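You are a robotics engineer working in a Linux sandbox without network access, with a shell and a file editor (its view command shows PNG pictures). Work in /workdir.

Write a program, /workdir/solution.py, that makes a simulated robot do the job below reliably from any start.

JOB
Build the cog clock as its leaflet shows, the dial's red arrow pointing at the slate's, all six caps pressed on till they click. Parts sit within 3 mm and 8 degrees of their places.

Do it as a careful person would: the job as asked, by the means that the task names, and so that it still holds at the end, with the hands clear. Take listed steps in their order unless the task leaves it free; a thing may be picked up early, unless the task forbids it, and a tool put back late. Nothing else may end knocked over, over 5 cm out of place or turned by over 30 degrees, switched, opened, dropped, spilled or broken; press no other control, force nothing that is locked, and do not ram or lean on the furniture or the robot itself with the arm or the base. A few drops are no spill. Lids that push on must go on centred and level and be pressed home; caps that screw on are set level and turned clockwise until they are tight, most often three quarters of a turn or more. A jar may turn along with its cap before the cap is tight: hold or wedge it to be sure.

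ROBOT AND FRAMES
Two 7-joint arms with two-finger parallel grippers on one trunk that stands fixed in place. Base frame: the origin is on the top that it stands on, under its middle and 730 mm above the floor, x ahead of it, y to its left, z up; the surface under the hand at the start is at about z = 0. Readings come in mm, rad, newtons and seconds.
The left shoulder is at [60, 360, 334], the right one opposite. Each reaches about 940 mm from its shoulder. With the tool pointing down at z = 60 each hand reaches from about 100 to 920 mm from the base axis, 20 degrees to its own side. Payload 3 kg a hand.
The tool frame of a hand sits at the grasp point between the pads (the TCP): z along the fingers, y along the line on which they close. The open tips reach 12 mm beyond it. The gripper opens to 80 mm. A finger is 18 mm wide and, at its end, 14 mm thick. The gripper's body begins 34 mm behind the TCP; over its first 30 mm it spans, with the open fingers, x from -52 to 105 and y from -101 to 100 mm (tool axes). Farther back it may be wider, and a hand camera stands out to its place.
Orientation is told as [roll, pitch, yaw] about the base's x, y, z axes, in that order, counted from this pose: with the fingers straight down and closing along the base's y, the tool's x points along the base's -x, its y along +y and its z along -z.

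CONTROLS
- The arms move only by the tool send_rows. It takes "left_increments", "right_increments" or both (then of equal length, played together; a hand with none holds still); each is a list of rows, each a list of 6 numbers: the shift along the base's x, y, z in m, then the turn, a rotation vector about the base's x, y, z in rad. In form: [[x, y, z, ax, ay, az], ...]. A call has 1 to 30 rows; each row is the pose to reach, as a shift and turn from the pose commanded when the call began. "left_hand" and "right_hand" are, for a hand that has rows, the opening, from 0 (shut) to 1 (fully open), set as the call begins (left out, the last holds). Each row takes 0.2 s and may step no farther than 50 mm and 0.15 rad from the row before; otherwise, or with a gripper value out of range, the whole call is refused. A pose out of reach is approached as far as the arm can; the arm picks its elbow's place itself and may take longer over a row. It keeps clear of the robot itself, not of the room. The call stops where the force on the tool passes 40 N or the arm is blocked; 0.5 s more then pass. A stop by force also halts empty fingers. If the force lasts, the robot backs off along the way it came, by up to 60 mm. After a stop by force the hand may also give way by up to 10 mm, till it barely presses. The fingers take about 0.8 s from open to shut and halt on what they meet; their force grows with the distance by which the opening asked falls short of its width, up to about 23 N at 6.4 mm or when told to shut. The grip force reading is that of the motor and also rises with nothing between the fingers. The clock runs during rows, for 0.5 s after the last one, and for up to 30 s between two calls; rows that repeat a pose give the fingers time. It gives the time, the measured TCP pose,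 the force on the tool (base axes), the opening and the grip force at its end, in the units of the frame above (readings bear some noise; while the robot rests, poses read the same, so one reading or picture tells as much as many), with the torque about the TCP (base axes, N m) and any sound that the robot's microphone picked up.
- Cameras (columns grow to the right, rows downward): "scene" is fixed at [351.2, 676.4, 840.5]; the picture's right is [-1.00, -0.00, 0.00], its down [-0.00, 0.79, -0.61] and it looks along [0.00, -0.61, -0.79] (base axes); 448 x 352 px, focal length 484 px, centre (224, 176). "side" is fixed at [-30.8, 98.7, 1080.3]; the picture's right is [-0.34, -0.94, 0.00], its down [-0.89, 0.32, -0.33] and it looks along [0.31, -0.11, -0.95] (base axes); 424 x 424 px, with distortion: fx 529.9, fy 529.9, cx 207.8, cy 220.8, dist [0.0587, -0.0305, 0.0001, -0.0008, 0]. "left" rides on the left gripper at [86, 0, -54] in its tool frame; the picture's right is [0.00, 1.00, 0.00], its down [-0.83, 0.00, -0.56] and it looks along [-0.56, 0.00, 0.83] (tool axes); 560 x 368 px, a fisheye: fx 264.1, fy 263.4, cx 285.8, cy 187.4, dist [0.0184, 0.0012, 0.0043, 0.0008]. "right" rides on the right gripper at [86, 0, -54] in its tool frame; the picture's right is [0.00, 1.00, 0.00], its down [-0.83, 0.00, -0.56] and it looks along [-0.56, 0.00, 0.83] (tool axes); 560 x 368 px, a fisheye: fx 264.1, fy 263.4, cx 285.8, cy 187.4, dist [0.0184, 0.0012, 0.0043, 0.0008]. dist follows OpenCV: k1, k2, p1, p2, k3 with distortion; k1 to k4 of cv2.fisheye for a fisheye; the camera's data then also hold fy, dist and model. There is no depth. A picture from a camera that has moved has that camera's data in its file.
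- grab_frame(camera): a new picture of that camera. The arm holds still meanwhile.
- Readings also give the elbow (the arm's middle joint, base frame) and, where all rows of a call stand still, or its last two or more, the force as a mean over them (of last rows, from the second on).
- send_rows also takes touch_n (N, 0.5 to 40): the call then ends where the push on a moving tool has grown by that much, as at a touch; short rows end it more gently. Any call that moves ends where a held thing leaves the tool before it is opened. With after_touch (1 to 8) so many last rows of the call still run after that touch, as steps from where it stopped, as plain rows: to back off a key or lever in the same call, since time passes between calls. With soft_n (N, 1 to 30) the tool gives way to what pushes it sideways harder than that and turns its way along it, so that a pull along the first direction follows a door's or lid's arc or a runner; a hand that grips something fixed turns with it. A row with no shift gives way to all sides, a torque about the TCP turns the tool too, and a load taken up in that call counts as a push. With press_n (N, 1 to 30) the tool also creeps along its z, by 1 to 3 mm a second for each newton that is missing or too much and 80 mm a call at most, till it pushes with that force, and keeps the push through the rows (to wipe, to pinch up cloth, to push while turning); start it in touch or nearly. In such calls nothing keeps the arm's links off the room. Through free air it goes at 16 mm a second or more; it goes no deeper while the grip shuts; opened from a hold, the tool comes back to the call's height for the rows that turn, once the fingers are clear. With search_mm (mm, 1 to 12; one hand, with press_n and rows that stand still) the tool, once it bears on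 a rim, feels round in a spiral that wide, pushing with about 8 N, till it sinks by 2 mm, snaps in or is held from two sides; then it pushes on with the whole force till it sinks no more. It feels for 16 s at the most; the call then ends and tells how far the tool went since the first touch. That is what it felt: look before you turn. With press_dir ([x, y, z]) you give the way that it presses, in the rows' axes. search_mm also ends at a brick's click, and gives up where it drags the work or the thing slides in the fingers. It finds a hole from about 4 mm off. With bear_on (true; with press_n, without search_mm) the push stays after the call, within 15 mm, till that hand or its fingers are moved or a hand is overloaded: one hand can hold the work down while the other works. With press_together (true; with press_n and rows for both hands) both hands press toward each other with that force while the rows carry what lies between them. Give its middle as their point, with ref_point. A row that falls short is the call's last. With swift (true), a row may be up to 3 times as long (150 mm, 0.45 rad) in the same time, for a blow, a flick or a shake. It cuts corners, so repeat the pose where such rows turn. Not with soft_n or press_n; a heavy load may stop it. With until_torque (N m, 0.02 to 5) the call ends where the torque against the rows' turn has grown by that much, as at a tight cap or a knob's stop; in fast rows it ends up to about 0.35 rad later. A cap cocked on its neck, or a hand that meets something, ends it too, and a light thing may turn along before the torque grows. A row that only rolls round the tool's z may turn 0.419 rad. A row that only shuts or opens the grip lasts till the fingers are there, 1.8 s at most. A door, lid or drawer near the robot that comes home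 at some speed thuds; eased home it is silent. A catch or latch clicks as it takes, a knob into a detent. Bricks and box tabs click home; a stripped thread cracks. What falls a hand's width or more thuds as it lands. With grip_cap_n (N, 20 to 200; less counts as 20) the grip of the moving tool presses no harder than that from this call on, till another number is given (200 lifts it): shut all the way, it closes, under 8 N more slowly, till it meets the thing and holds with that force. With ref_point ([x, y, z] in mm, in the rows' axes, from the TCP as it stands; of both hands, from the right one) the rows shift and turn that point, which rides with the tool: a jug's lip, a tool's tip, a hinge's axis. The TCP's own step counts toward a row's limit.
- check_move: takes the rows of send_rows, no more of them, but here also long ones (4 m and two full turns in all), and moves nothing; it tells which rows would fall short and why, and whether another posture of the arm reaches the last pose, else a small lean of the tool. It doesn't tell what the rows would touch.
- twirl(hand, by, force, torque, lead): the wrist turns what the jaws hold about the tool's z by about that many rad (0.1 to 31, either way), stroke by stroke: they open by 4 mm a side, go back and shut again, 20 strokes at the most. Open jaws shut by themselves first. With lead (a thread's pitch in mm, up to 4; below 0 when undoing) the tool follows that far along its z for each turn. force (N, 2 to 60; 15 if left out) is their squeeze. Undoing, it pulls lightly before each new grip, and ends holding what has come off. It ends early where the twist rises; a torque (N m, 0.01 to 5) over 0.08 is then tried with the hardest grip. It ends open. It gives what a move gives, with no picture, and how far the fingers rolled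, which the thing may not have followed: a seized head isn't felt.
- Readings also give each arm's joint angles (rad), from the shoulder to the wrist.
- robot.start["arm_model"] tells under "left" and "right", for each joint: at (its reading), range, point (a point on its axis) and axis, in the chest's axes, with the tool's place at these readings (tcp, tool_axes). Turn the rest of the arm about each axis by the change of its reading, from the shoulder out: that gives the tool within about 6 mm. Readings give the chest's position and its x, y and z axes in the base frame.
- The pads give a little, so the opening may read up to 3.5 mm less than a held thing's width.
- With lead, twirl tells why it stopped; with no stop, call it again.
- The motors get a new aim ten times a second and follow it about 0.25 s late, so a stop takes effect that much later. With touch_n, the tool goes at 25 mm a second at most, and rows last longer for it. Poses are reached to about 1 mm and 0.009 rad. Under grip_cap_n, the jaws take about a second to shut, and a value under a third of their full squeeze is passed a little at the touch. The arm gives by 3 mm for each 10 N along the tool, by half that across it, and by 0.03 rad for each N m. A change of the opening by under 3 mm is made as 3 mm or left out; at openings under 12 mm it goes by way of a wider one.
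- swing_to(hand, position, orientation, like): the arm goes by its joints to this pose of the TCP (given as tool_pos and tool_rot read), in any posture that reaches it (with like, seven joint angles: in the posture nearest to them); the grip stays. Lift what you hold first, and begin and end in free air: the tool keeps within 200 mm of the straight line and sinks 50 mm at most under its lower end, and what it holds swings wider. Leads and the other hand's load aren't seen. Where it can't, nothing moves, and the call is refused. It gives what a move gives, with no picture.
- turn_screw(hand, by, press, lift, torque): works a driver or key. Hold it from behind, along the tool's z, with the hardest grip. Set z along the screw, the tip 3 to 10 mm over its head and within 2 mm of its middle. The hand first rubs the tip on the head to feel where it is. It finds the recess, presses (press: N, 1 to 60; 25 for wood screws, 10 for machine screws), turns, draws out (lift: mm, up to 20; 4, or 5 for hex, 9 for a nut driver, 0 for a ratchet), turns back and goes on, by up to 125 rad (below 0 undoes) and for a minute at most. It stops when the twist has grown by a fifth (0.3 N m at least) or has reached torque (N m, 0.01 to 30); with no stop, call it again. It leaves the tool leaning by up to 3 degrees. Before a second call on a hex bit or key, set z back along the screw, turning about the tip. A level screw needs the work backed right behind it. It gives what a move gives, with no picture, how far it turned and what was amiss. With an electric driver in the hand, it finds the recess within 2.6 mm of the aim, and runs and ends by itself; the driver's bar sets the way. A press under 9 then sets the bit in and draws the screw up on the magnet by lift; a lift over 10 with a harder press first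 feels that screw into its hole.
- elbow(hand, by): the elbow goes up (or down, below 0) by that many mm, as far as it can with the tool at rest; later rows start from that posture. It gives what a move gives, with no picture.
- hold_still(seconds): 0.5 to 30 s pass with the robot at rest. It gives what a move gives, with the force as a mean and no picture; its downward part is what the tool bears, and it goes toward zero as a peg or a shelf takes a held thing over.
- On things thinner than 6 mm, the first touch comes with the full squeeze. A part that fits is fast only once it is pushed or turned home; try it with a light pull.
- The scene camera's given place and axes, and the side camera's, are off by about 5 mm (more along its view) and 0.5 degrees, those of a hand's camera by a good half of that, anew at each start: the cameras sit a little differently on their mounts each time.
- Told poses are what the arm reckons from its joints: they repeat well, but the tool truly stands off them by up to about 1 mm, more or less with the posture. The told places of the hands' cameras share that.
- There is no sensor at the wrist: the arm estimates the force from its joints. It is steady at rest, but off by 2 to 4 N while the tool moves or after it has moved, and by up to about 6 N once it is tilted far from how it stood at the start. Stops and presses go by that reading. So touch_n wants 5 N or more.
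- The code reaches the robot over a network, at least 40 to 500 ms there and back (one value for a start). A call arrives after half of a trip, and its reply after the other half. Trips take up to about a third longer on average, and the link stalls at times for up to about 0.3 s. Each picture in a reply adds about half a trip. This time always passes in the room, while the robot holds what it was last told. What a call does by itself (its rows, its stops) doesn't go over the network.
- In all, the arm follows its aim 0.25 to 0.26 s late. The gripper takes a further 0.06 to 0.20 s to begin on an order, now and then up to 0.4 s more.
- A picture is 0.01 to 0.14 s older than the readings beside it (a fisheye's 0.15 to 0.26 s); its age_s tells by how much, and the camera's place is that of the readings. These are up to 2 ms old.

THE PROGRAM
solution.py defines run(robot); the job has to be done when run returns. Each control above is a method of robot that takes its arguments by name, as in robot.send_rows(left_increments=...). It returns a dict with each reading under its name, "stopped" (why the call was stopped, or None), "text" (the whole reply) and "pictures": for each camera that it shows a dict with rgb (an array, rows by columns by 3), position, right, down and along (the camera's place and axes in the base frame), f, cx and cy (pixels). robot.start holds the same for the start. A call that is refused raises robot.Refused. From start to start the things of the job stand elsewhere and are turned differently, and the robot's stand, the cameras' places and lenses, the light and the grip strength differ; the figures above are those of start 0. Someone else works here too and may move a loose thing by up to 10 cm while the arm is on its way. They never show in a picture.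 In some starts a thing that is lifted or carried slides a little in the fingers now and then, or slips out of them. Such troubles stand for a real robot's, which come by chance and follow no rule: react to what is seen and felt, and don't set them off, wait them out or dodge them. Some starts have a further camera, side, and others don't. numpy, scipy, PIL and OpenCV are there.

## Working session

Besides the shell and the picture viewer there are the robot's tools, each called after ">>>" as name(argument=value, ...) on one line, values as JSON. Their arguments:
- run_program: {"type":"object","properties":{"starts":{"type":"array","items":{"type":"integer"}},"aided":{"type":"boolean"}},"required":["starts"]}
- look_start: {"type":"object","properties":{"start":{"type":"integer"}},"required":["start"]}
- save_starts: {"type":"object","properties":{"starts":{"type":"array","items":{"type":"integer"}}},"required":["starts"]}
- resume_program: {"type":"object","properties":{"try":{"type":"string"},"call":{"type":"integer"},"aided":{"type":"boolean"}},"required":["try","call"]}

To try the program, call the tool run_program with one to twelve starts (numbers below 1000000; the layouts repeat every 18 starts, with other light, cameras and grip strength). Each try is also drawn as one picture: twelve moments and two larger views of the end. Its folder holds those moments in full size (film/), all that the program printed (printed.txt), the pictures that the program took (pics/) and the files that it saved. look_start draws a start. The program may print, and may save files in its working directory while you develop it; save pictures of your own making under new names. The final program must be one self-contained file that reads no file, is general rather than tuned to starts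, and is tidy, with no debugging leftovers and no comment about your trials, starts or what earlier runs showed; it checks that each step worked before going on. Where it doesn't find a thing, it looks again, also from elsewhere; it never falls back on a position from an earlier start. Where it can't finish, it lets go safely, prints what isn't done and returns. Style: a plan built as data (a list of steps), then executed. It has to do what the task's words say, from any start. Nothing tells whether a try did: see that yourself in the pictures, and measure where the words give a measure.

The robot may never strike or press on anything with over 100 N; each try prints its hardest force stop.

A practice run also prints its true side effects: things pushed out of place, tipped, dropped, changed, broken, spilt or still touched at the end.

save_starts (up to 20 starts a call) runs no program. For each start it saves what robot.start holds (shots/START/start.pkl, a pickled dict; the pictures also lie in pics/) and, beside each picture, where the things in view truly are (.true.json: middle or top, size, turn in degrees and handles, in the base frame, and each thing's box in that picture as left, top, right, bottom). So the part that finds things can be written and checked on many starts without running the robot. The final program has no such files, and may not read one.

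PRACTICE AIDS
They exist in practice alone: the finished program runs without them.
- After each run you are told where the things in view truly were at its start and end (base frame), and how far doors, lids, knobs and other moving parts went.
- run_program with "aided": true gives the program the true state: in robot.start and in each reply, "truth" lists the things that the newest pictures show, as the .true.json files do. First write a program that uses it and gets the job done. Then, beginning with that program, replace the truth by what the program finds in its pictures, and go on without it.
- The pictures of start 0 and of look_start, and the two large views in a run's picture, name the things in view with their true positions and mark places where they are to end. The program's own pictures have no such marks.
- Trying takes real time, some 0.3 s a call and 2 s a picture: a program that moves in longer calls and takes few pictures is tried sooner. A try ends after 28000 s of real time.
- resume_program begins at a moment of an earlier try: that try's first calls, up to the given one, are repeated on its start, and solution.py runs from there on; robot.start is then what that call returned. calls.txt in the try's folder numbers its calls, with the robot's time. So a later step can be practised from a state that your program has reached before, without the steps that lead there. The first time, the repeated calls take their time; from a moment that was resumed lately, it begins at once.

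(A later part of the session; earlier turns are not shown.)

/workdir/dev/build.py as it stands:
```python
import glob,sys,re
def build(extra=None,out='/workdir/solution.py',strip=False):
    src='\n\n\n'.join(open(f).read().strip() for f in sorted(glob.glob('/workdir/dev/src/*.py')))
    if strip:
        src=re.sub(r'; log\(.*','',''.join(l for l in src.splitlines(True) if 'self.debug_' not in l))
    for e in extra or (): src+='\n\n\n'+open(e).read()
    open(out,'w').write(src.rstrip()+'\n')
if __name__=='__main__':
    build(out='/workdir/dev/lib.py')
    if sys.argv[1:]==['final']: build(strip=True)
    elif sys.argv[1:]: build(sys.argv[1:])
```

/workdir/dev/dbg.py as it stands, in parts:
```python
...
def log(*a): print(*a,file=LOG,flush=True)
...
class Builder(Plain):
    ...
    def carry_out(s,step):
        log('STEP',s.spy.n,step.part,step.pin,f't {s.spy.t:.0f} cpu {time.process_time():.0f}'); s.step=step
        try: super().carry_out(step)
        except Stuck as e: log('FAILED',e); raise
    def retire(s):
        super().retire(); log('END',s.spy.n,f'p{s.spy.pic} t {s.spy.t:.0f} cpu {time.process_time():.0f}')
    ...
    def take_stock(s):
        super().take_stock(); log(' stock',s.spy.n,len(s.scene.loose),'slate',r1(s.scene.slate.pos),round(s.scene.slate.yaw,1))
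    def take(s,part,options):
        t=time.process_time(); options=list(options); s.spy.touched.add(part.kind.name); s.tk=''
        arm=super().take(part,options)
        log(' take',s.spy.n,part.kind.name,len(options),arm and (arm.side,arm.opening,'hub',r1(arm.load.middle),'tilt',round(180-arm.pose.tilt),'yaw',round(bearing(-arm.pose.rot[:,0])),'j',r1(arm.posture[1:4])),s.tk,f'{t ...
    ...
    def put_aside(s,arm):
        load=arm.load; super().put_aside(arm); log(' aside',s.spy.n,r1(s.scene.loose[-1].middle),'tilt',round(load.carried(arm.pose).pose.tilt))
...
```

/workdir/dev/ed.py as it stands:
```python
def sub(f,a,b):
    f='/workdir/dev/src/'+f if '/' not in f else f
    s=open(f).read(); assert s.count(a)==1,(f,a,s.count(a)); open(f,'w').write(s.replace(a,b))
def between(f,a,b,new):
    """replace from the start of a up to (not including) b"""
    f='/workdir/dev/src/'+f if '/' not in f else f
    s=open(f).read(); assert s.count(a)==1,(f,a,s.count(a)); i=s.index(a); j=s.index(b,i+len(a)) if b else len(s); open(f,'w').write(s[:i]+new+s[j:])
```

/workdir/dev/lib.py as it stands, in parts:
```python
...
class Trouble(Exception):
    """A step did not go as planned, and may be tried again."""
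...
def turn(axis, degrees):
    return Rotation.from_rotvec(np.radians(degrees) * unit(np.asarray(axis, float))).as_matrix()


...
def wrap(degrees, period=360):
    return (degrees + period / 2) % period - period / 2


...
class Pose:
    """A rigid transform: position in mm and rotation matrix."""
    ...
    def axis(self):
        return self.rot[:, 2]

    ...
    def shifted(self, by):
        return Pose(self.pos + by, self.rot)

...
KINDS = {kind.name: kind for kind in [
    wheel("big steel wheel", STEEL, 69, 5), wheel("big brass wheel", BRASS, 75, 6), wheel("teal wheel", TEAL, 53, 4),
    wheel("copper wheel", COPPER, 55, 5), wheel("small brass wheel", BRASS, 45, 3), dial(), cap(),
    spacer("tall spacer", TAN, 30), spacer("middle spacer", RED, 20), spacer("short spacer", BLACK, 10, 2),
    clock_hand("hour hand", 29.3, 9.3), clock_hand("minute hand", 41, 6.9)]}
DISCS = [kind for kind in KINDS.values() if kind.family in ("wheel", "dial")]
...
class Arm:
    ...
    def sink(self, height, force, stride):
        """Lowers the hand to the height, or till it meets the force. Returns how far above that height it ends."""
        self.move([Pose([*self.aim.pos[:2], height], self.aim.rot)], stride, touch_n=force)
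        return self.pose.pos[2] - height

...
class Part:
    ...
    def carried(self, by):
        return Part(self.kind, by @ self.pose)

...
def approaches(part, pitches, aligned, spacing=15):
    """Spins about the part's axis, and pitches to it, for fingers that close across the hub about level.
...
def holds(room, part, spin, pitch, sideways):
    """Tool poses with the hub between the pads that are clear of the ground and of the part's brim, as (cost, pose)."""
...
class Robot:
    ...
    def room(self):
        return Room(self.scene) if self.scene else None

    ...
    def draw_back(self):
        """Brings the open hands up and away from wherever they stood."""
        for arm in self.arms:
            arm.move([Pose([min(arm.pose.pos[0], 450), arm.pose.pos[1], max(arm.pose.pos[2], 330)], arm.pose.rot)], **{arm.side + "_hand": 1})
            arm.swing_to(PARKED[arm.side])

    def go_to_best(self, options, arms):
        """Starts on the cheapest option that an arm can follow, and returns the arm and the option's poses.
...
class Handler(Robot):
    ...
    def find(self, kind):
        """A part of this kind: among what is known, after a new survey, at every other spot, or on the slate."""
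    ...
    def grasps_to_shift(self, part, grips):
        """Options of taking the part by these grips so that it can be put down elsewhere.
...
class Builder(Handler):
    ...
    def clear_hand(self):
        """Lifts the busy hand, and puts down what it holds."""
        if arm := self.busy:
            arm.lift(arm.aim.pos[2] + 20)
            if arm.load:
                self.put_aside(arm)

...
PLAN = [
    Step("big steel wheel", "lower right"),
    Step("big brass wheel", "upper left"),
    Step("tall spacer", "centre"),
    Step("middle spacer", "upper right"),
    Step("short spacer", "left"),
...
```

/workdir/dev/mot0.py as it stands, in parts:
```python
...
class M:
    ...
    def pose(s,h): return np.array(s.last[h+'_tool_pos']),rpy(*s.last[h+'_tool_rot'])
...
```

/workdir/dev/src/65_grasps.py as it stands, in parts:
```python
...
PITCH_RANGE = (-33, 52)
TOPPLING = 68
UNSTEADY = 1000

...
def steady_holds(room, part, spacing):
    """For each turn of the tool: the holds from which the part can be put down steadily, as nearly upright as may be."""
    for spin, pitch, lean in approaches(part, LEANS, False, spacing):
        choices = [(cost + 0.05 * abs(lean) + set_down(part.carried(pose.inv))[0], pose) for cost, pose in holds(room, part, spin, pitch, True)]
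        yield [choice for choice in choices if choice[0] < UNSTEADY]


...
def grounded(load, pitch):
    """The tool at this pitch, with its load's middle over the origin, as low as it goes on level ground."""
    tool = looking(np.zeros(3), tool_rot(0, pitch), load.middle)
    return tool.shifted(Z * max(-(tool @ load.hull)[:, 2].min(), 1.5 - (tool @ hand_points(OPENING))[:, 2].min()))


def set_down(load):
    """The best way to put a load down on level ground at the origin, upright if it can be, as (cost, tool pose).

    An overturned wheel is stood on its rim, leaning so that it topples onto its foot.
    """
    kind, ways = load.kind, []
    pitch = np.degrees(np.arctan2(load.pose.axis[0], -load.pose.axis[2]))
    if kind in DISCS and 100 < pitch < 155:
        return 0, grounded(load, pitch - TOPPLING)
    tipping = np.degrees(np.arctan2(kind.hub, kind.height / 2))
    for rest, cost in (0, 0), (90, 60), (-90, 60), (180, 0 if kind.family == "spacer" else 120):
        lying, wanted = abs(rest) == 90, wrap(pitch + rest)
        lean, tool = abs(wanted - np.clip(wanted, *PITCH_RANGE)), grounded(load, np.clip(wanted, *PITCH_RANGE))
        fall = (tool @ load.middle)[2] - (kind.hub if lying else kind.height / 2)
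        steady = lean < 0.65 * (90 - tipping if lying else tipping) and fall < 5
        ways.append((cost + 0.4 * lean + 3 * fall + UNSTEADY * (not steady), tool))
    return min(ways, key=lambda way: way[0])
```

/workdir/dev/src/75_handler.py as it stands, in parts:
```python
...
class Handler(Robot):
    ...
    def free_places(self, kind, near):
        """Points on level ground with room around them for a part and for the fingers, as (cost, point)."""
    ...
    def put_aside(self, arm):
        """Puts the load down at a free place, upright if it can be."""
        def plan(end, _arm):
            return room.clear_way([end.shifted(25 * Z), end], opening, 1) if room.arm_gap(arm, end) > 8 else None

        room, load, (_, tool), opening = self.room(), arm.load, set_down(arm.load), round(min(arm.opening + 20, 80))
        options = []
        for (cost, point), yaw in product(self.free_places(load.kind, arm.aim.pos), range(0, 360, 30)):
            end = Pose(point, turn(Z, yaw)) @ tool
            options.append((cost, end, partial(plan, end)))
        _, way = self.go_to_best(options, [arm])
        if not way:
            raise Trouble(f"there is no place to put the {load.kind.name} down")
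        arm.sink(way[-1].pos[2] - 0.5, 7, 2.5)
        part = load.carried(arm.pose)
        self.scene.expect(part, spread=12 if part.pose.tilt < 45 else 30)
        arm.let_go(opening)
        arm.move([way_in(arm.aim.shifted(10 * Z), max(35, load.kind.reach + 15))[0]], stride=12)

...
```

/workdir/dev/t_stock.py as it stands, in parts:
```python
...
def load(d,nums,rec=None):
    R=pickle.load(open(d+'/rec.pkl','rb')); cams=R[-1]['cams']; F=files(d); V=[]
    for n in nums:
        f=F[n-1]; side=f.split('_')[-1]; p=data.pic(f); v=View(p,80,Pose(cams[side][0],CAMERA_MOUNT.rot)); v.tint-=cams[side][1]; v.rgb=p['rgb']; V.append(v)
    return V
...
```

```bash
cd /workdir && cat > /tmp/e.py <<'EOF'
from ed import *
between('65_grasps.py','def set_down(load):',None,'''def set_downs(load):
    """Ways to put a load down on level ground at the origin, as (cost, tool pose), the best first: upright, if it can be.

    An overturned wheel is stood on its rim, leaning so that it topples onto its foot.
    """
    kind, ways = load.kind, []
    pitch = np.degrees(np.arctan2(load.pose.axis[0], -load.pose.axis[2]))
    if kind in DISCS and 100 < pitch < 155:
        ways.append((0, grounded(load, min(pitch - TOPPLING, FLATTEST))))
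    tipping = np.degrees(np.arctan2(kind.hub, kind.height / 2))
    for rest, cost in (0, 0), (90, 60), (-90, 60), (180, 0 if kind.family == "spacer" else 120):
        lying, wanted = abs(rest) == 90, wrap(pitch + rest)
        lean, tool = abs(wanted - np.clip(wanted, *PITCH_RANGE)), grounded(load, np.clip(wanted, *PITCH_RANGE))
        fall = (tool @ load.middle)[2] - (kind.hub if lying else kind.height / 2)
        steady = lean < 0.65 * (90 - tipping if lying else tipping) and fall < 5
        ways.append((cost + 0.4 * lean + 3 * fall + UNSTEADY * (not steady), tool))
    return sorted(ways, key=lambda way: way[0])
''')
sub('65_grasps.py','TOPPLING = 68\n','TOPPLING, FLATTEST = 68, 78\n')
sub('65_grasps.py','set_down(part.carried(pose.inv))[0]','set_downs(part.carried(pose.inv))[0][0]')
between('75_handler.py','        room, load, (_, tool), opening','        arm.sink(way[-1].pos[2] - 0.5, 7, 2.5)','''        room, load, opening = self.room(), arm.load, round(min(arm.opening + 20, 80))
        places = self.free_places(load.kind, arm.aim.pos)
        for _, tool in set_downs(load)[:2]:
            ends = [(cost, Pose(point, turn(Z, yaw)) @ tool) for (cost, point), yaw in product(places, range(0, 360, 30))]
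            if way := self.go_to_best([(cost, end, partial(plan, end)) for cost, end in ends], [arm])[1]:
                break
        else:
            raise Trouble(f"there is no place to put the {load.kind.name} down")
''')
EOF
PYTHONPATH=/workdir/dev python /tmp/e.py; grep -n "set_down" -r dev/src dev/dbg.py; sed -n '/def put_aside/,/def shift/p' dev/src/75_handler.py; cat dev/dbg.py | cut -c1-240; cat dev/ed.py
```

```text
dev/src/65_grasps.py:50:        choices = [(cost + 0.05 * abs(lean) + set_downs(part.carried(pose.inv))[0][0], pose) for cost, pose in holds(room, part, spin, pitch, True)]
dev/src/65_grasps.py:110:def set_downs(load):
dev/src/75_handler.py:125:        for _, tool in set_downs(load)[:2]:
    def put_aside(self, arm):
        """Puts the load down at a free place, upright if it can be."""
        def plan(end, _arm):
            return room.clear_way([end.shifted(25 * Z), end], opening, 1) if room.arm_gap(arm, end) > 8 else None

        room, load, opening = self.room(), arm.load, round(min(arm.opening + 20, 80))
        places = self.free_places(load.kind, arm.aim.pos)
        for _, tool in set_downs(load)[:2]:
            ends = [(cost, Pose(point, turn(Z, yaw)) @ tool) for (cost, point), yaw in product(places, range(0, 360, 30))]
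            if way := self.go_to_best([(cost, end, partial(plan, end)) for cost, end in ends], [arm])[1]:
                break
        else:
            raise Trouble(f"there is no place to put the {load.kind.name} down")
        arm.sink(way[-1].pos[2] - 0.5, 7, 2.5)
        part = load.carried(arm.pose)
        self.scene.expect(part, spread=12 if part.pose.tilt < 45 else 30)
        arm.let_go(opening)
        arm.move([way_in(arm.aim.shifted(10 * Z), max(35, load.kind.reach + 15))[0]], stride=12)

    def shift(self, part):
import time,pickle
LOG=open('log.txt','w')
def log(*a): print(*a,file=LOG,flush=True)
REC=[]
P=lambda p:(p.pos,p.rot)
def r1(v): return np.round(v,1).tolist()
class Spy:
    def __init__(s,robot): s.r=robot; s.start=robot.start; s.Refused=robot.Refused; s.truth=[]; s.n=0; s.pic=0; s.seen={}; s.touched=set(); s.t=0
    def watch(s):
        for t in s.truth:
            k=t['name']
            if 'cap' in k or 'short' in k or any(n in k for n in s.touched): continue
            if k in s.seen and np.linalg.norm(np.subtract(t['centre'],s.seen[k]))>6: log('  MOVED',s.n,k,s.seen[k],t['centre'],'hand passed at',r1(min((boxes_gaps(hand_boxes(o),(p.inv@s.seen[k])[None])[0] for p,o in TRAIL),default=0)))
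            s.seen[k]=t['centre']
    def __getattr__(s,name):
        def call(**k):
            try: o=getattr(s.r,name)(**k)
            except s.Refused as e: s.n+=1; log('  #',s.n,name,'REFUSED',str(e)[:200]); raise
            s.n+=1; s.t=o.get('time',s.t)
            if name=='grab_frame': s.truth=o.get('truth') or []; s.pic+=1; s.watch()
            side='left' if 'left_increments' in k or k.get('hand')=='left' else 'right'
            opts={a:b for a,b in k.items() if 'increments' not in a and a not in('position','orientation','like','press_dir')}
            if name=='check_move':
                if 'fall short' in o['text']: log('  #',s.n,'check',o['text'][o['text'].index('(row'):][:90].replace('\n',' '))
            elif name!='grab_frame' and (o.get('stopped') or 'heard' in o['text']):
                log('  #',s.n,name,opts,r1(o[side+'_tool_pos']),'F',r1(o[side+'_contact_force']),'w',o[side+'_gripper_width'],(o.get('stopped') or '').split('; the commanded')[0].replace('the force on the tool changed by as much as was aske
            if name=='swing_to' and np.abs(np.subtract(o[side+'_joint angles'],k['like'])).max()>0.35: log('  #',s.n,'swing off',r1(o[side+'_joint angles']),r1(k['like']))
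            return o
        return call
_note=Arm.note
TRAIL=[]
def note(arm,reply):
    try: _note(arm,reply)
    finally:
        B=arm.linkage.balls(arm.posture[None])[0]; g=(solids_gap(POST,B)-Linkage.RADII); h=solids_gap(POST,arm.pose@hand_points(27)).min()
        q,sl=arm.linkage.solve([arm.pose]); d=np.linalg.norm(arm.linkage.balls(q)[0][:2].mean(0)-B[:2].mean(0))
        if d>140 and reply.get('time',0)>7 and abs(d-getattr(arm,'dev',0))>25: log('  ELBOW',arm.side,round(d),r1(arm.pose.pos),r1(arm.posture))
        if d<=140 or abs(d-getattr(arm,'dev',0))>25: arm.dev=d
        if min(g.min(),h)<4: log('  NEAR POST',arm.side,r1(g),r1(h),r1(arm.posture))
Arm.note=note
_send=Arm.send
MOVES=[]
def send(arm,poses,**k):
    TRAIL.extend((p,round(arm.opening)) for p in in_steps(arm.aim,poses,10,5)); del TRAIL[:-600]; q,a=arm.posture,arm.aim
    try: return _send(arm,poses,**k)
    finally:
        if not all(a.near(p,30,10) for p in poses): MOVES.append((arm.robot.n,arm.side,q,[P(p) for p in [a,*poses]],arm.posture,P(arm.pose))); pickle.dump(MOVES,open('moves.pkl','wb'))
Arm.send=send
Plain=Builder
class Builder(Plain):
    def __init__(s,robot): s.spy=Spy(robot); super().__init__(s.spy)
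    def carry_out(s,step):
        log('STEP',s.spy.n,step.part,step.pin,f't {s.spy.t:.0f} cpu {time.process_time():.0f}'); s.step=step
        try: super().carry_out(step)
        except Stuck as e: log('FAILED',e); raise
    def retire(s):
        super().retire(); log('END',s.spy.n,f'p{s.spy.pic} t {s.spy.t:.0f} cpu {time.process_time():.0f}')
    def true(s,kind,mid):
        T=[t for t in s.spy.truth if kind.name in t['name']]
        t=min(T,key=lambda t:np.linalg.norm(mid-t['centre']),default=None)
        return t if t and np.linalg.norm(mid-t['centre'])<25 else None
    def err(s,kind,pose):
        m=pose@((kind.hull.min(0)+kind.hull.max(0))/2); t=s.true(kind,m)
        return f"e{r1(m-t['centre'])} tilt {pose.tilt:.0f}/{t['tilt']} ey {wrap(pose.yaw-t['yaw'],kind.period) if kind.period else 0:.1f}" if t else f"tilt {pose.tilt:.0f}"
    def examine(s,spot,kinds):
        t=time.process_time(); p=super().examine(spot,kinds)
        log(' examine',s.spy.n,f'p{s.spy.pic}',r1(spot.middle),spot.spread,'->',p and (p.kind.name,r1(p.middle),s.err(p.kind,p.pose)),f'{time.process_time()-t:.0f}s')
        s.rec('examine',s.busy,kinds=[k.name for k in kinds],middle=spot.middle,spread=spot.spread,found=p and (p.kind.name,P(p.pose))); return p
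    def take_stock(s):
        super().take_stock(); log(' stock',s.spy.n,len(s.scene.loose),'slate',r1(s.scene.slate.pos),round(s.scene.slate.yaw,1))
    def take(s,part,options):
        t=time.process_time(); options=list(options); s.spy.touched.add(part.kind.name); s.tk=''
        arm=super().take(part,options)
        log(' take',s.spy.n,part.kind.name,len(options),arm and (arm.side,arm.opening,'hub',r1(arm.load.middle),'tilt',round(180-arm.pose.tilt),'yaw',round(bearing(-arm.pose.rot[:,0])),'j',r1(arm.posture[1:4])),s.tk,f'{time.process_time()-t
    def debug_take(s,arm,part,fit):
        s.tk=f'p{s.spy.pic} sh{fit.share:.2f} d{r1((fit.pose.pos-part.pose.pos)@arm.pose.rot)[:2]}'; s.rec('take',arm,part=(part.kind.name,P(part.pose)))
        if fit.share<0.3: log('  pre-grasp',s.tk)
    def push(s,part):
        t=time.process_time(); r=super().push(part); log(' push',s.spy.n,part.kind.name,r1(part.middle),r and (s.busy.side,r1(s.pushed_from[-1].pos),'tilt',round(180-s.busy.pose.tilt),'to',r1(s.scene.loose[-1].middle)),f'{time.process_time(
    def put_aside(s,arm):
        load=arm.load; super().put_aside(arm); log(' aside',s.spy.n,r1(s.scene.loose[-1].middle),'tilt',round(load.carried(arm.pose).pose.tilt))
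    def debug_load(s,arm,view,firm,slid,fit):
        s.rec('load',arm); k=arm.load.kind; was=view.tool@arm.load.pose
        d=lambda f:f"sh{f.share:.2f} net{f.net:.0f} d{r1((f.pose@k.core-was@k.core)@view.tool.rot)} r{r1(np.degrees(rotvec(f.pose.rot@was.rot.T))@view.tool.rot)[1:]}"
        log('  load',s.spy.n,f'p{s.spy.pic}','firm',d(firm),s.err(k,fit.pose),'| SLID '+d(slid) if fit is slid else f'| {slid.net-firm.net:.0f}')
    def debug_slate(s,view,fit):
        log('  slate',f"sh{fit.share:.2f} d{r1(fit.pose.pos-s.scene.slate.pos)} yaw {fit.pose.yaw:.1f} tilt {fit.pose.tilt:.1f}")
    def debug_brink(s,arm,end,nudge): s.br=(nudge,r1(((arm.pose.pos-end.pos)*(X+Y))@end.rot)[:2])
    def debug_entry(s,arm,end,brink,ok):
        log('  entry',s.spy.n,ok,'nudge,brink',*s.br,'at',r1(((arm.pose.pos-end.pos)*(X+Y))@end.rot)[:2],'depth',r1(brink-arm.pose.pos[2]),arm.side); s.rec('push',arm,ok=ok,end=P(end),at=P(arm.pose))
    def seat(s,arm,step):
        r=super().seat(arm,step); log('  seated',s.spy.n,r1(r),arm.sounds); return r
    def rec(s,what,arm,**k):
        REC.append(dict(what=what,pic=s.spy.pic,side=arm.side,opening=arm.opening,mount=arm.mount.pos,tint=arm.board_tint,slate=P(s.scene.slate),board=(P(s.scene.board),s.scene.board_half),cams={a.side:(a.mount and a.mount.pos,a.board_tint)
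    def debug_confirm(s,kind,view,seen,fit):
        s.rec('confirm',s.busy)
        log('  confirm',s.spy.n,f'p{s.spy.pic}',f"sh{fit.share:.2f} d{r1(fit.pose.pos-seen.pos)} dyaw {wrap(fit.pose.yaw-seen.yaw):.1f}",s.err(kind,fit.pose))
def sub(f,a,b):
    f='/workdir/dev/src/'+f if '/' not in f else f
    s=open(f).read(); assert s.count(a)==1,(f,a,s.count(a)); open(f,'w').write(s.replace(a,b))
def between(f,a,b,new):
    """replace from the start of a up to (not including) b"""
    f='/workdir/dev/src/'+f if '/' not in f else f
    s=open(f).read(); assert s.count(a)==1,(f,a,s.count(a)); i=s.index(a); j=s.index(b,i+len(a)) if b else len(s); open(f,'w').write(s[:i]+new+s[j:])
```

```bash
cd /workdir && cat > dev/x_flip.py <<'EOF'
def run(robot):
    b=Builder(robot); b.step=PLAN[0]; b.draw_back(); b.take_stock(); sc=b.scene; G=globals(); real=set_downs
    def leaning(room,part,spacing):
        for spin,pitch,lean in approaches(part,(-34,-30),False,spacing):
            yield [(cost+5*(lean+34),pose) for cost,pose in holds(room,part,spin,pitch,True)]
    for name in ['dial','teal wheel','small brass wheel']:
        try:
            part=b.find(KINDS[name]); arm=b.take(part,b.grasps_to_shift(part,leaning))
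            if not arm: continue
            G['set_downs']=lambda load:[(0,grounded(load,79).shifted(4*Z))]
            b.put_aside(arm)
        except (Trouble,Stuck) as e: log('TROUBLE flip',e); G['set_downs']=real; b.clear_hand()
        G['set_downs']=real
    b.take_stock(); log([(t['name'],t['centre'],t['tilt']) for t in b.spy.truth if 'wheel' in t['name'] or 'dial' in t['name']])
    try:
        for step in PLAN: b.carry_out(step)
    except Stuck as e: print('stuck',e)
    b.retire()
EOF
python dev/build.py dev/dbg.py dev/x_flip.py
```

```text
(no output)
```

>>> run_program(starts=[17,7], aided=true)

```text
start 17: the program ran to its end; ended at 2411 s after 1683 calls; force stops 0; side effects: none; picture: runs/035_start17/film.png
truly, at the start (base frame, mm): slate plaque middle [315.0, -50.0, 52.0], turned -90.0 degrees; big brass wheel middle [421.0, 239.0, 18.0], turned 24.0 degrees; copper wheel middle [446.0, 145.0, 18.0], turned -97.0 degrees; short spacer middle [178.0, 112.0, 17.0], turned 108.0 degrees; big steel wheel middle [403.0, -393.0, 18.0], turned -11.0 degrees; teal wheel middle [427.0, -215.0, 18.0], turned 65.0 degrees; short spacer middle [148.0, 243.0, 17.0], turned 157.0 degrees; small brass wheel middle [309.0, 158.0, 18.0], turned 157.0 degrees; middle spacer middle [248.0, 120.0, 22.0], turned -56.0 degrees; tall spacer middle [96.0, 257.0, 15.0], turned -123.0 degrees; clock dial middle [285.0, -342.0, 18.0], turned -90.0 degrees; hour hand middle [173.0, -379.0, 17.0], turned 37.0 degrees; minute hand middle [153.0, -52.0, 17.0], turned 122.0 degrees; pearl cap middle [96.0, 77.0, 6.0], turned 122.0 degrees; pearl cap middle [120.0, -222.0, 6.0], turned -175.0 degrees; pearl cap middle [149.0, 190.0, 18.0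], turned -31.0 degrees
truly, at the end (base frame, mm): slate plaque middle [317.0, -52.0, 52.0], turned -90.0 degrees; big brass wheel middle [347.0, 12.0, 30.0], turned 30.0 degrees; copper wheel middle [293.0, 24.0, 40.0], turned -162.0 degrees; short spacer middle [334.0, -130.0, 29.0], turned 98.0 degrees; big steel wheel middle [283.0, -114.0, 30.0], turned -90.0 degrees; teal wheel middle [334.0, -130.0, 40.0], turned -180.0 degrees; short spacer middle [293.0, 24.0, 29.0], turned 145.0 degrees; small brass wheel middle [369.0, -102.0, 50.0], turned -87.0 degrees; middle spacer middle [369.0, -102.0, 34.0], turned -56.0 degrees; tall spacer middle [317.0, -52.0, 39.0], turned -28.0 degrees; clock dial middle [268.0, -548.0, 6.0], turned -155.0 degrees; hour hand middle [173.0, -380.0, 17.0], turned 37.0 degrees; minute hand middle [153.0, -52.0, 17.0], turned 122.0 degrees; pearl cap middle [293.0, 24.0, 52.0], turned 137.0 degrees; pearl cap middle [369.0, -102.0, 62.0], turned -79.0 degrees; pearl cap middle [283.0, -114.0, 42.0], turned -68.0 degrees
tall spacer: the fingers did not close squarely on the tall spacer
small brass wheel: the small brass wheel does not go onto its pin
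cap: the fingers met something on their way to the cap
cap: the fingers met something on their way to the cap
cap: the cap slipped out of the fingers
dial: the fingers did not close squarely on the dial
dial: the fingers did not close squarely on the dial
dial: the fingers did not close squarely on the dial
dial: the fingers did not close squarely on the dial
stuck no hand can get at the dial

start 7: the program ran to its end; ended at 2963 s after 2057 calls; force stops 0; side effects: none; picture: runs/035_start7/film.png
truly, at the start (base frame, mm): slate plaque middle [357.0, -22.0, 52.0], turned -91.0 degrees; big brass wheel middle [447.0, 286.0, 18.0], turned -91.0 degrees; copper wheel middle [454.0, 201.0, 18.0], turned 1.0 degrees; short spacer middle [197.0, 111.0, 17.0], turned -155.0 degrees; big steel wheel middle [543.0, -353.0, 6.0], turned -142.0 degrees; teal wheel middle [406.0, -221.0, 18.0], turned -54.0 degrees; short spacer middle [246.0, 114.0, 17.0], turned 174.0 degrees; small brass wheel middle [355.0, 196.0, 18.0], turned 172.0 degrees; middle spacer middle [271.0, 232.0, 22.0], turned 128.0 degrees; tall spacer middle [324.0, 373.0, 8.0], turned -12.0 degrees; clock dial middle [322.0, -314.0, 18.0], turned -91.0 degrees; hour hand middle [238.0, -312.0, 17.0], turned 123.0 degrees; minute hand middle [237.0, 22.0, 17.0], turned 136.0 degrees; pearl cap middle [160.0, 255.0, 6.0], turned 13.0 degrees; pearl cap middle [183.0, -157.0, 18.0], turned 57.0 degrees; pearl cap middle [217.0, 214.0, 18.0], turned 84.0 degrees
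truly, at the end (base frame, mm): slate plaque middle [356.0, -24.0, 52.0], turned -91.0 degrees; big brass wheel middle [387.0, 40.0, 30.0], turned -90.0 degrees; copper wheel middle [333.0, 53.0, 40.0], turned -19.0 degrees; short spacer middle [372.0, -102.0, 29.0], turned -157.0 degrees; big steel wheel middle [321.0, -86.0, 30.0], turned -91.0 degrees; teal wheel middle [372.0, -102.0, 40.0], turned 89.0 degrees; short spacer middle [333.0, 52.0, 29.0], turned 72.0 degrees; small brass wheel middle [408.0, -74.0, 50.0], turned 149.0 degrees; middle spacer middle [408.0, -75.0, 34.0], turned -44.0 degrees; tall spacer middle [356.0, -24.0, 39.0], turned 27.0 degrees; clock dial middle [381.0, -505.0, 6.0], turned 32.0 degrees; hour hand middle [238.0, -312.0, 17.0], turned 123.0 degrees; minute hand middle [237.0, 22.0, 17.0], turned 136.0 degrees; pearl cap middle [372.0, -102.0, 52.0], turned 98.0 degrees; pearl cap middle [246.0, -168.0, 18.0], turned 52.0 degrees; pearl cap middle [333.0, 53.0, 52.0], turned 99.0 degrees
big steel wheel: the big steel wheel has slid too far in the fingers
middle spacer: the middle spacer slipped out of the fingers
teal wheel: the teal wheel slipped out of the fingers
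cap: the cap does not show where it was
cap: the cap slipped out of the fingers
dial: the fingers did not close squarely on the dial
dial: the fingers did not close squarely on the dial
dial: the fingers did not close squarely on the dial
dial: the fingers did not close squarely on the dial
dial: the dial slipped out of the fingers
dial: the fingers did not close squarely on the dial
dial: the fingers did not close squarely on the dial
dial: the fingers did not close squarely on the dial
dial: the fingers did not close squarely on the dial
dial: the fingers did not close squarely on the dial
dial: the fingers did not close squarely on the dial
stuck the dial could not be put on the centre pin
```

```bash
cd /workdir && for s in 17 7; do echo == $s; sed -n '1,22p' runs/035_start$s/log.txt | cut -c1-210; sed -n '/STEP.* dial/,$p' runs/035_start$s/log.txt | cut -c1-200 | head -36; done
```

```text
== 17
 stock 36 18 slate [315.9, -51.2, 24.0] -90.0
 examine 49 p11 [286.2, -343.5, 17.0] 10 -> ('dial', [285.6, -342.8, 18.0], 'e[0.6, -0.8, 0.0] tilt 0/0 ey -0.2') 1s
 take 61 dial 48 ('right', 14.9, 'hub', [7.5, 0.0, 11.9], 'tilt', 34, 'yaw', -165, 'j', [0.1, -0.0, 2.8]) p12 sh0.66 d[-0.5, -0.4] 1s
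 aside 69 [342.4, -543.9, 39.3] tilt 113
  MOVED 77 teal wheel [427.0, -215.0, 18.0] [332.0, -207.0, 18.0] hand passed at 51.9
 examine 84 p14 [426.1, -215.4, 17.0] 10 -> None 2s
 stock 139 18 slate [315.8, -51.2, 24.0] -90.0
 examine 152 p25 [334.1, -207.5, 17.0] 10 -> ('teal wheel', [332.9, -207.7, 18.0], 'e[0.9, -0.7, 0.0] tilt 0/0 ey -0.5') 2s
 take 164 teal wheel 40 ('right', 14.5, 'hub', [7.3, 0.0, 12.9], 'tilt', 34, 'yaw', -160, 'j', [0.3, -0.0, 2.6]) p26 sh0.60 d[-0.2, -0.5] 1s
 aside 173 [382.3, -263.7, 35.2] tilt 113
 examine 192 p28 [309.9, 156.5, 17.0] 10 -> ('small brass wheel', [310.1, 156.8, 18.0], 'e[1.2, -1.1, 0.0] tilt 0/0 ey 0.3') 2s
 take 204 small brass wheel 42 ('left', 14.9, 'hub', [7.8, 0.0, 12.2], 'tilt', 34, 'yaw', -113, 'j', [0.1, 0.1, 2.8]) p29 sh0.56 d[-0.1, -0.8] 1s
 aside 211 [382.1, 436.9, 19.4] tilt 114
 stock 262 19 slate [315.8, -51.2, 24.0] -90.0
[('big brass wheel', [421.0, 239.0, 18.0], 0), ('copper wheel', [446.0, 145.0, 18.0], 0), ('big steel wheel', [403.0, -393.0, 18.0], 0), ('teal wheel', [384.0, -226.0, 18.0], 0), ('small brass wheel', [360.0, 4
STEP 262 big steel wheel lower right t 346 cpu 28
 examine 276 p40 [404.2, -395.4, 17.0] 10 -> ('big steel wheel', [403.6, -393.0, 18.0], 'e[0.6, 0.0, 0.0] tilt 0/0 ey 0.4') 2s
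 take 288 big steel wheel 72 ('right', 14.9, 'hub', [-0.0, -0.0, 12.8], 'tilt', 12, 'yaw', 167, 'j', [0.2, -0.0, 2.7]) p41 sh0.47 d[-0.1, 0.4] 1s
  load 293 p42 firm sh0.53 net93 d[-1.4, -0.0, -0.2] r[-0.0, 0.1] e[0.6, -0.6, 0.6] tilt 0/0 ey -0.2 | -34
  slate sh0.80 d[-0.3, -0.8, 0.6] yaw -90.1 tilt 0.4
  entry 297 True nudge,brink 0 [0.4, 0.3] at [-0.3, 0.2] depth 4.8 right
  seated 301 0.5 
STEP 1306 dial centre t 1962 cpu 203
 examine 1317 p155 [352.3, -529.4, 5.0] 10 -> ('dial', [353.2, -523.4, 6.0], 'e[1.2, -0.4, 0.0] tilt 180/180 ey 123.0') 2s
 take 1317 dial 0 None  0s
  TROUBLE the fingers did not close squarely on the dial
 examine 1341 p158 [353.2, -523.4, 6.0] 10 -> None 2s
 stock 1396 4 slate [320.1, -53.2, 24.0] -90.0
 examine 1405 p169 [328.3, -535.5, 5.0] 10 -> ('dial', [331.6, -530.2, 6.0], 'tilt 180') 2s
 take 1405 dial 0 None  0s
  TROUBLE the fingers did not close squarely on the dial
 examine 1429 p172 [331.6, -530.2, 6.0] 10 -> None 2s
 stock 1484 4 slate [317.9, -53.0, 24.0] -90.0
 examine 1493 p183 [306.3, -541.5, 5.0] 10 -> ('dial', [310.0, -535.7, 6.0], 'e[1.0, -0.7, 0.0] tilt 180/180 ey 174.4') 2s
 take 1493 dial 0 None  0s
  TROUBLE the fingers did not close squarely on the dial
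 examine 1517 p186 [310.0, -535.7, 6.0] 10 -> None 1s
 stock 1572 4 slate [317.8, -53.1, 24.0] -90.0
 examine 1585 p197 [286.3, -549.5, 5.0] 10 -> ('dial', [289.1, -542.2, 6.0], 'tilt 180') 2s
 take 1585 dial 0 None  0s
  TROUBLE the fingers did not close squarely on the dial
 examine 1613 p200 [289.1, -542.2, 6.0] 10 -> None 2s
 stock 1668 4 slate [317.8, -53.1, 24.0] -90.0
 examine 1677 p211 [264.3, -555.5, 5.0] 10 -> ('dial', [269.2, -548.3, 6.0], 'e[1.2, -0.3, 0.0] tilt 180/180 ey -150.8') 2s
 take 1677 dial 0 None  0s
 take 1677 dial 67 None  0s
FAILED no hand can get at the dial
END 1683 p211 t 2411 cpu 238
== 7
 stock 36 18 slate [356.0, -22.4, 24.0] -90.7
 examine 45 p11 [323.0, -314.9, 17.0] 10 -> ('dial', [323.1, -314.2, 18.0], 'e[1.1, -0.2, 0.0] tilt 0/0 ey -0.1') 1s
 take 57 dial 48 ('right', 15.0, 'hub', [8.6, 0.0, 12.2], 'tilt', 34, 'yaw', 149, 'j', [0.1, -0.0, 2.8]) p12 sh0.58 d[-1.2, 0.4] 1s
 aside 64 [361.0, -493.4, 39.3] tilt 113
 examine 77 p14 [405.9, -219.6, 17.0] 10 -> ('teal wheel', [406.1, -221.5, 18.0], 'tilt 0') 2s
 take 89 teal wheel 43 ('right', 15.0, 'hub', [8.4, -0.0, 11.5], 'tilt', 34, 'yaw', 157, 'j', [0.3, 0.1, 2.5]) p15 sh0.57 d[-1.2, 0.2] 1s
 aside 97 [403.7, -253.1, 35.2] tilt 113
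 examine 116 p17 [351.8, 194.9, 17.0] 10 -> ('small brass wheel', [353.6, 194.3, 18.0], 'tilt 0') 2s
 take 128 small brass wheel 44 ('left', 14.7, 'hub', [8.4, -0.0, 11.5], 'tilt', 34, 'yaw', 142, 'j', [0.3, 0.0, 2.5]) p18 sh0.48 d[1.0, -0.0] 1s
 aside 137 [347.7, 186.7, 31.5] tilt 113
 stock 183 18 slate [356.0, -22.4, 24.0] -90.7
[]
STEP 183 big steel wheel lower right t 266 cpu 21
 examine 197 p29 [542.6, -352.9, 5.0] 10 -> ('big steel wheel', [543.7, -353.3, 6.0], 'tilt 0') 3s
 take 205 big steel wheel 72 ('right', 15.2, 'hub', [-0.1, 0.0, 10.8], 'tilt', 0, 'yaw', 137, 'j', [0.4, 0.0, 2.4]) p30 sh0.52 d[-0.9, 0.1] 1s
  load 210 p31 firm sh0.55 net123 d[0.6, -0.1, 0.2] r[-0.1, 2.3] tilt 0 | -43
  slate sh0.82 d[0.6, -0.0, 1.7] yaw -90.6 tilt 0.4
  TROUBLE the big steel wheel has slid too far in the fingers
  # 215 send_rows {'touch_n': 7} [522.0, -494.7, 18.1] F [2.3, -0.8, 0.1] w 15.0 touch 
 aside 217 [521.9, -494.2, 6.1] tilt 0
 examine 228 p33 [521.9, -494.2, 6.1] 12 -> ('big steel wheel', [521.4, -494.5, 6.0], 'tilt 0') 2s
 take 240 big steel wheel 72 ('right', 14.7, 'hub', [-0.2, 0.0, 10.6], 'tilt', 0, 'yaw', -74, 'j', [0.4, -0.0, 2.4]) p34 sh0.46 d[-0.9, -0.5] 1s
STEP 1208 dial centre t 1881 cpu 139
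 examine 1219 p143 [387.2, -499.5, 5.0] 10 -> ('dial', [386.0, -494.5, 6.0], 'tilt 180') 1s
 take 1219 dial 0 None  0s
  TROUBLE the fingers did not close squarely on the dial
 examine 1243 p146 [386.0, -494.5, 6.0] 10 -> None 2s
 stock 1294 5 slate [355.3, -23.8, 24.0] -90.5
 examine 1303 p157 [365.1, -511.3, 5.0] 10 -> ('dial', [365.7, -506.8, 6.0], 'e[0.7, -0.8, 0.0] tilt 180/180 ey -106.1') 2s
 take 1303 dial 0 None  0s
  TROUBLE the fingers did not close squarely on the dial
 examine 1327 p160 [365.7, -506.8, 6.0] 10 -> None 2s
 stock 1378 5 slate [355.2, -23.7, 24.0] -90.5
 examine 1387 p171 [345.0, -525.1, 5.0] 10 -> ('dial', [345.3, -519.4, 6.0], 'tilt 180') 2s
 take 1387 dial 0 None  0s
  TROUBLE the fingers did not close squarely on the dial
 examine 1411 p174 [345.3, -519.4, 6.0] 10 -> None 2s
 stock 1463 5 slate [355.2, -23.8, 24.0] -90.5
 examine 1476 p185 [338.8, -545.0, 5.0] 10 -> ('dial', [339.4, -541.2, 6.0], 'tilt 180') 2s
 take 1476 dial 0 None  0s
  TROUBLE the fingers did not close squarely on the dial
 examine 1500 p188 [339.4, -541.2, 6.0] 10 -> ('dial', [335.1, -555.8, 7.0], 'tilt 176') 2s
 take 1500 dial 0 None  0s
  # 1512 send_rows {} [342.5, -528.7, 39.3] F [-0.2, 0.1, 0.7] w 0.0 the held thing left the tool 
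  TROUBLE the dial slipped out of the fingers
 examine 1524 p191 [332.8, -565.1, 6.6] 40 -> ('dial', [324.0, -540.6, 6.0], 'e[1.0, -0.6, 0.0] tilt 180/180 ey -108.8') 2s
 take 1524 dial 0 None  0s
 take 1536 dial 69 ('right', 74.1, 'hub', [-31.9, -0.0, 7.2], 'tilt', 0, 'yaw', -105, 'j', [0.2, -0.0, 3.0]) p192 sh0.69 d[-1.1, -0.3] 0s
 aside 1541 [421.5, -493.7, 6.0] tilt 180
 examine 1555 p194 [421.5, -493.7, 6.0] 30 -> ('dial', [420.9, -493.4, 6.0], 'e[-0.1, -1.4, 0.0] tilt 180/180 ey -34.3') 3s
 take 1555 dial 0 None  0s
  TROUBLE the fingers did not close squarely on the dial
 examine 1583 p197 [420.9, -493.4, 6.0] 10 -> None 2s
 stock 1634 5 slate [355.2, -23.8, 24.0] -90.5
 examine 1643 p208 [403.2, -507.6, 5.0] 10 -> ('dial', [401.0, -503.1, 6.0], 'e[-0.0, -0.1, 0.0] tilt 180/180 ey -51.7') 2s
 take 1643 dial 0 None  0s
  TROUBLE the fingers did not close squarely on the dial
 examine 1667 p211 [401.0, -503.1, 6.0] 10 -> None 2s
```

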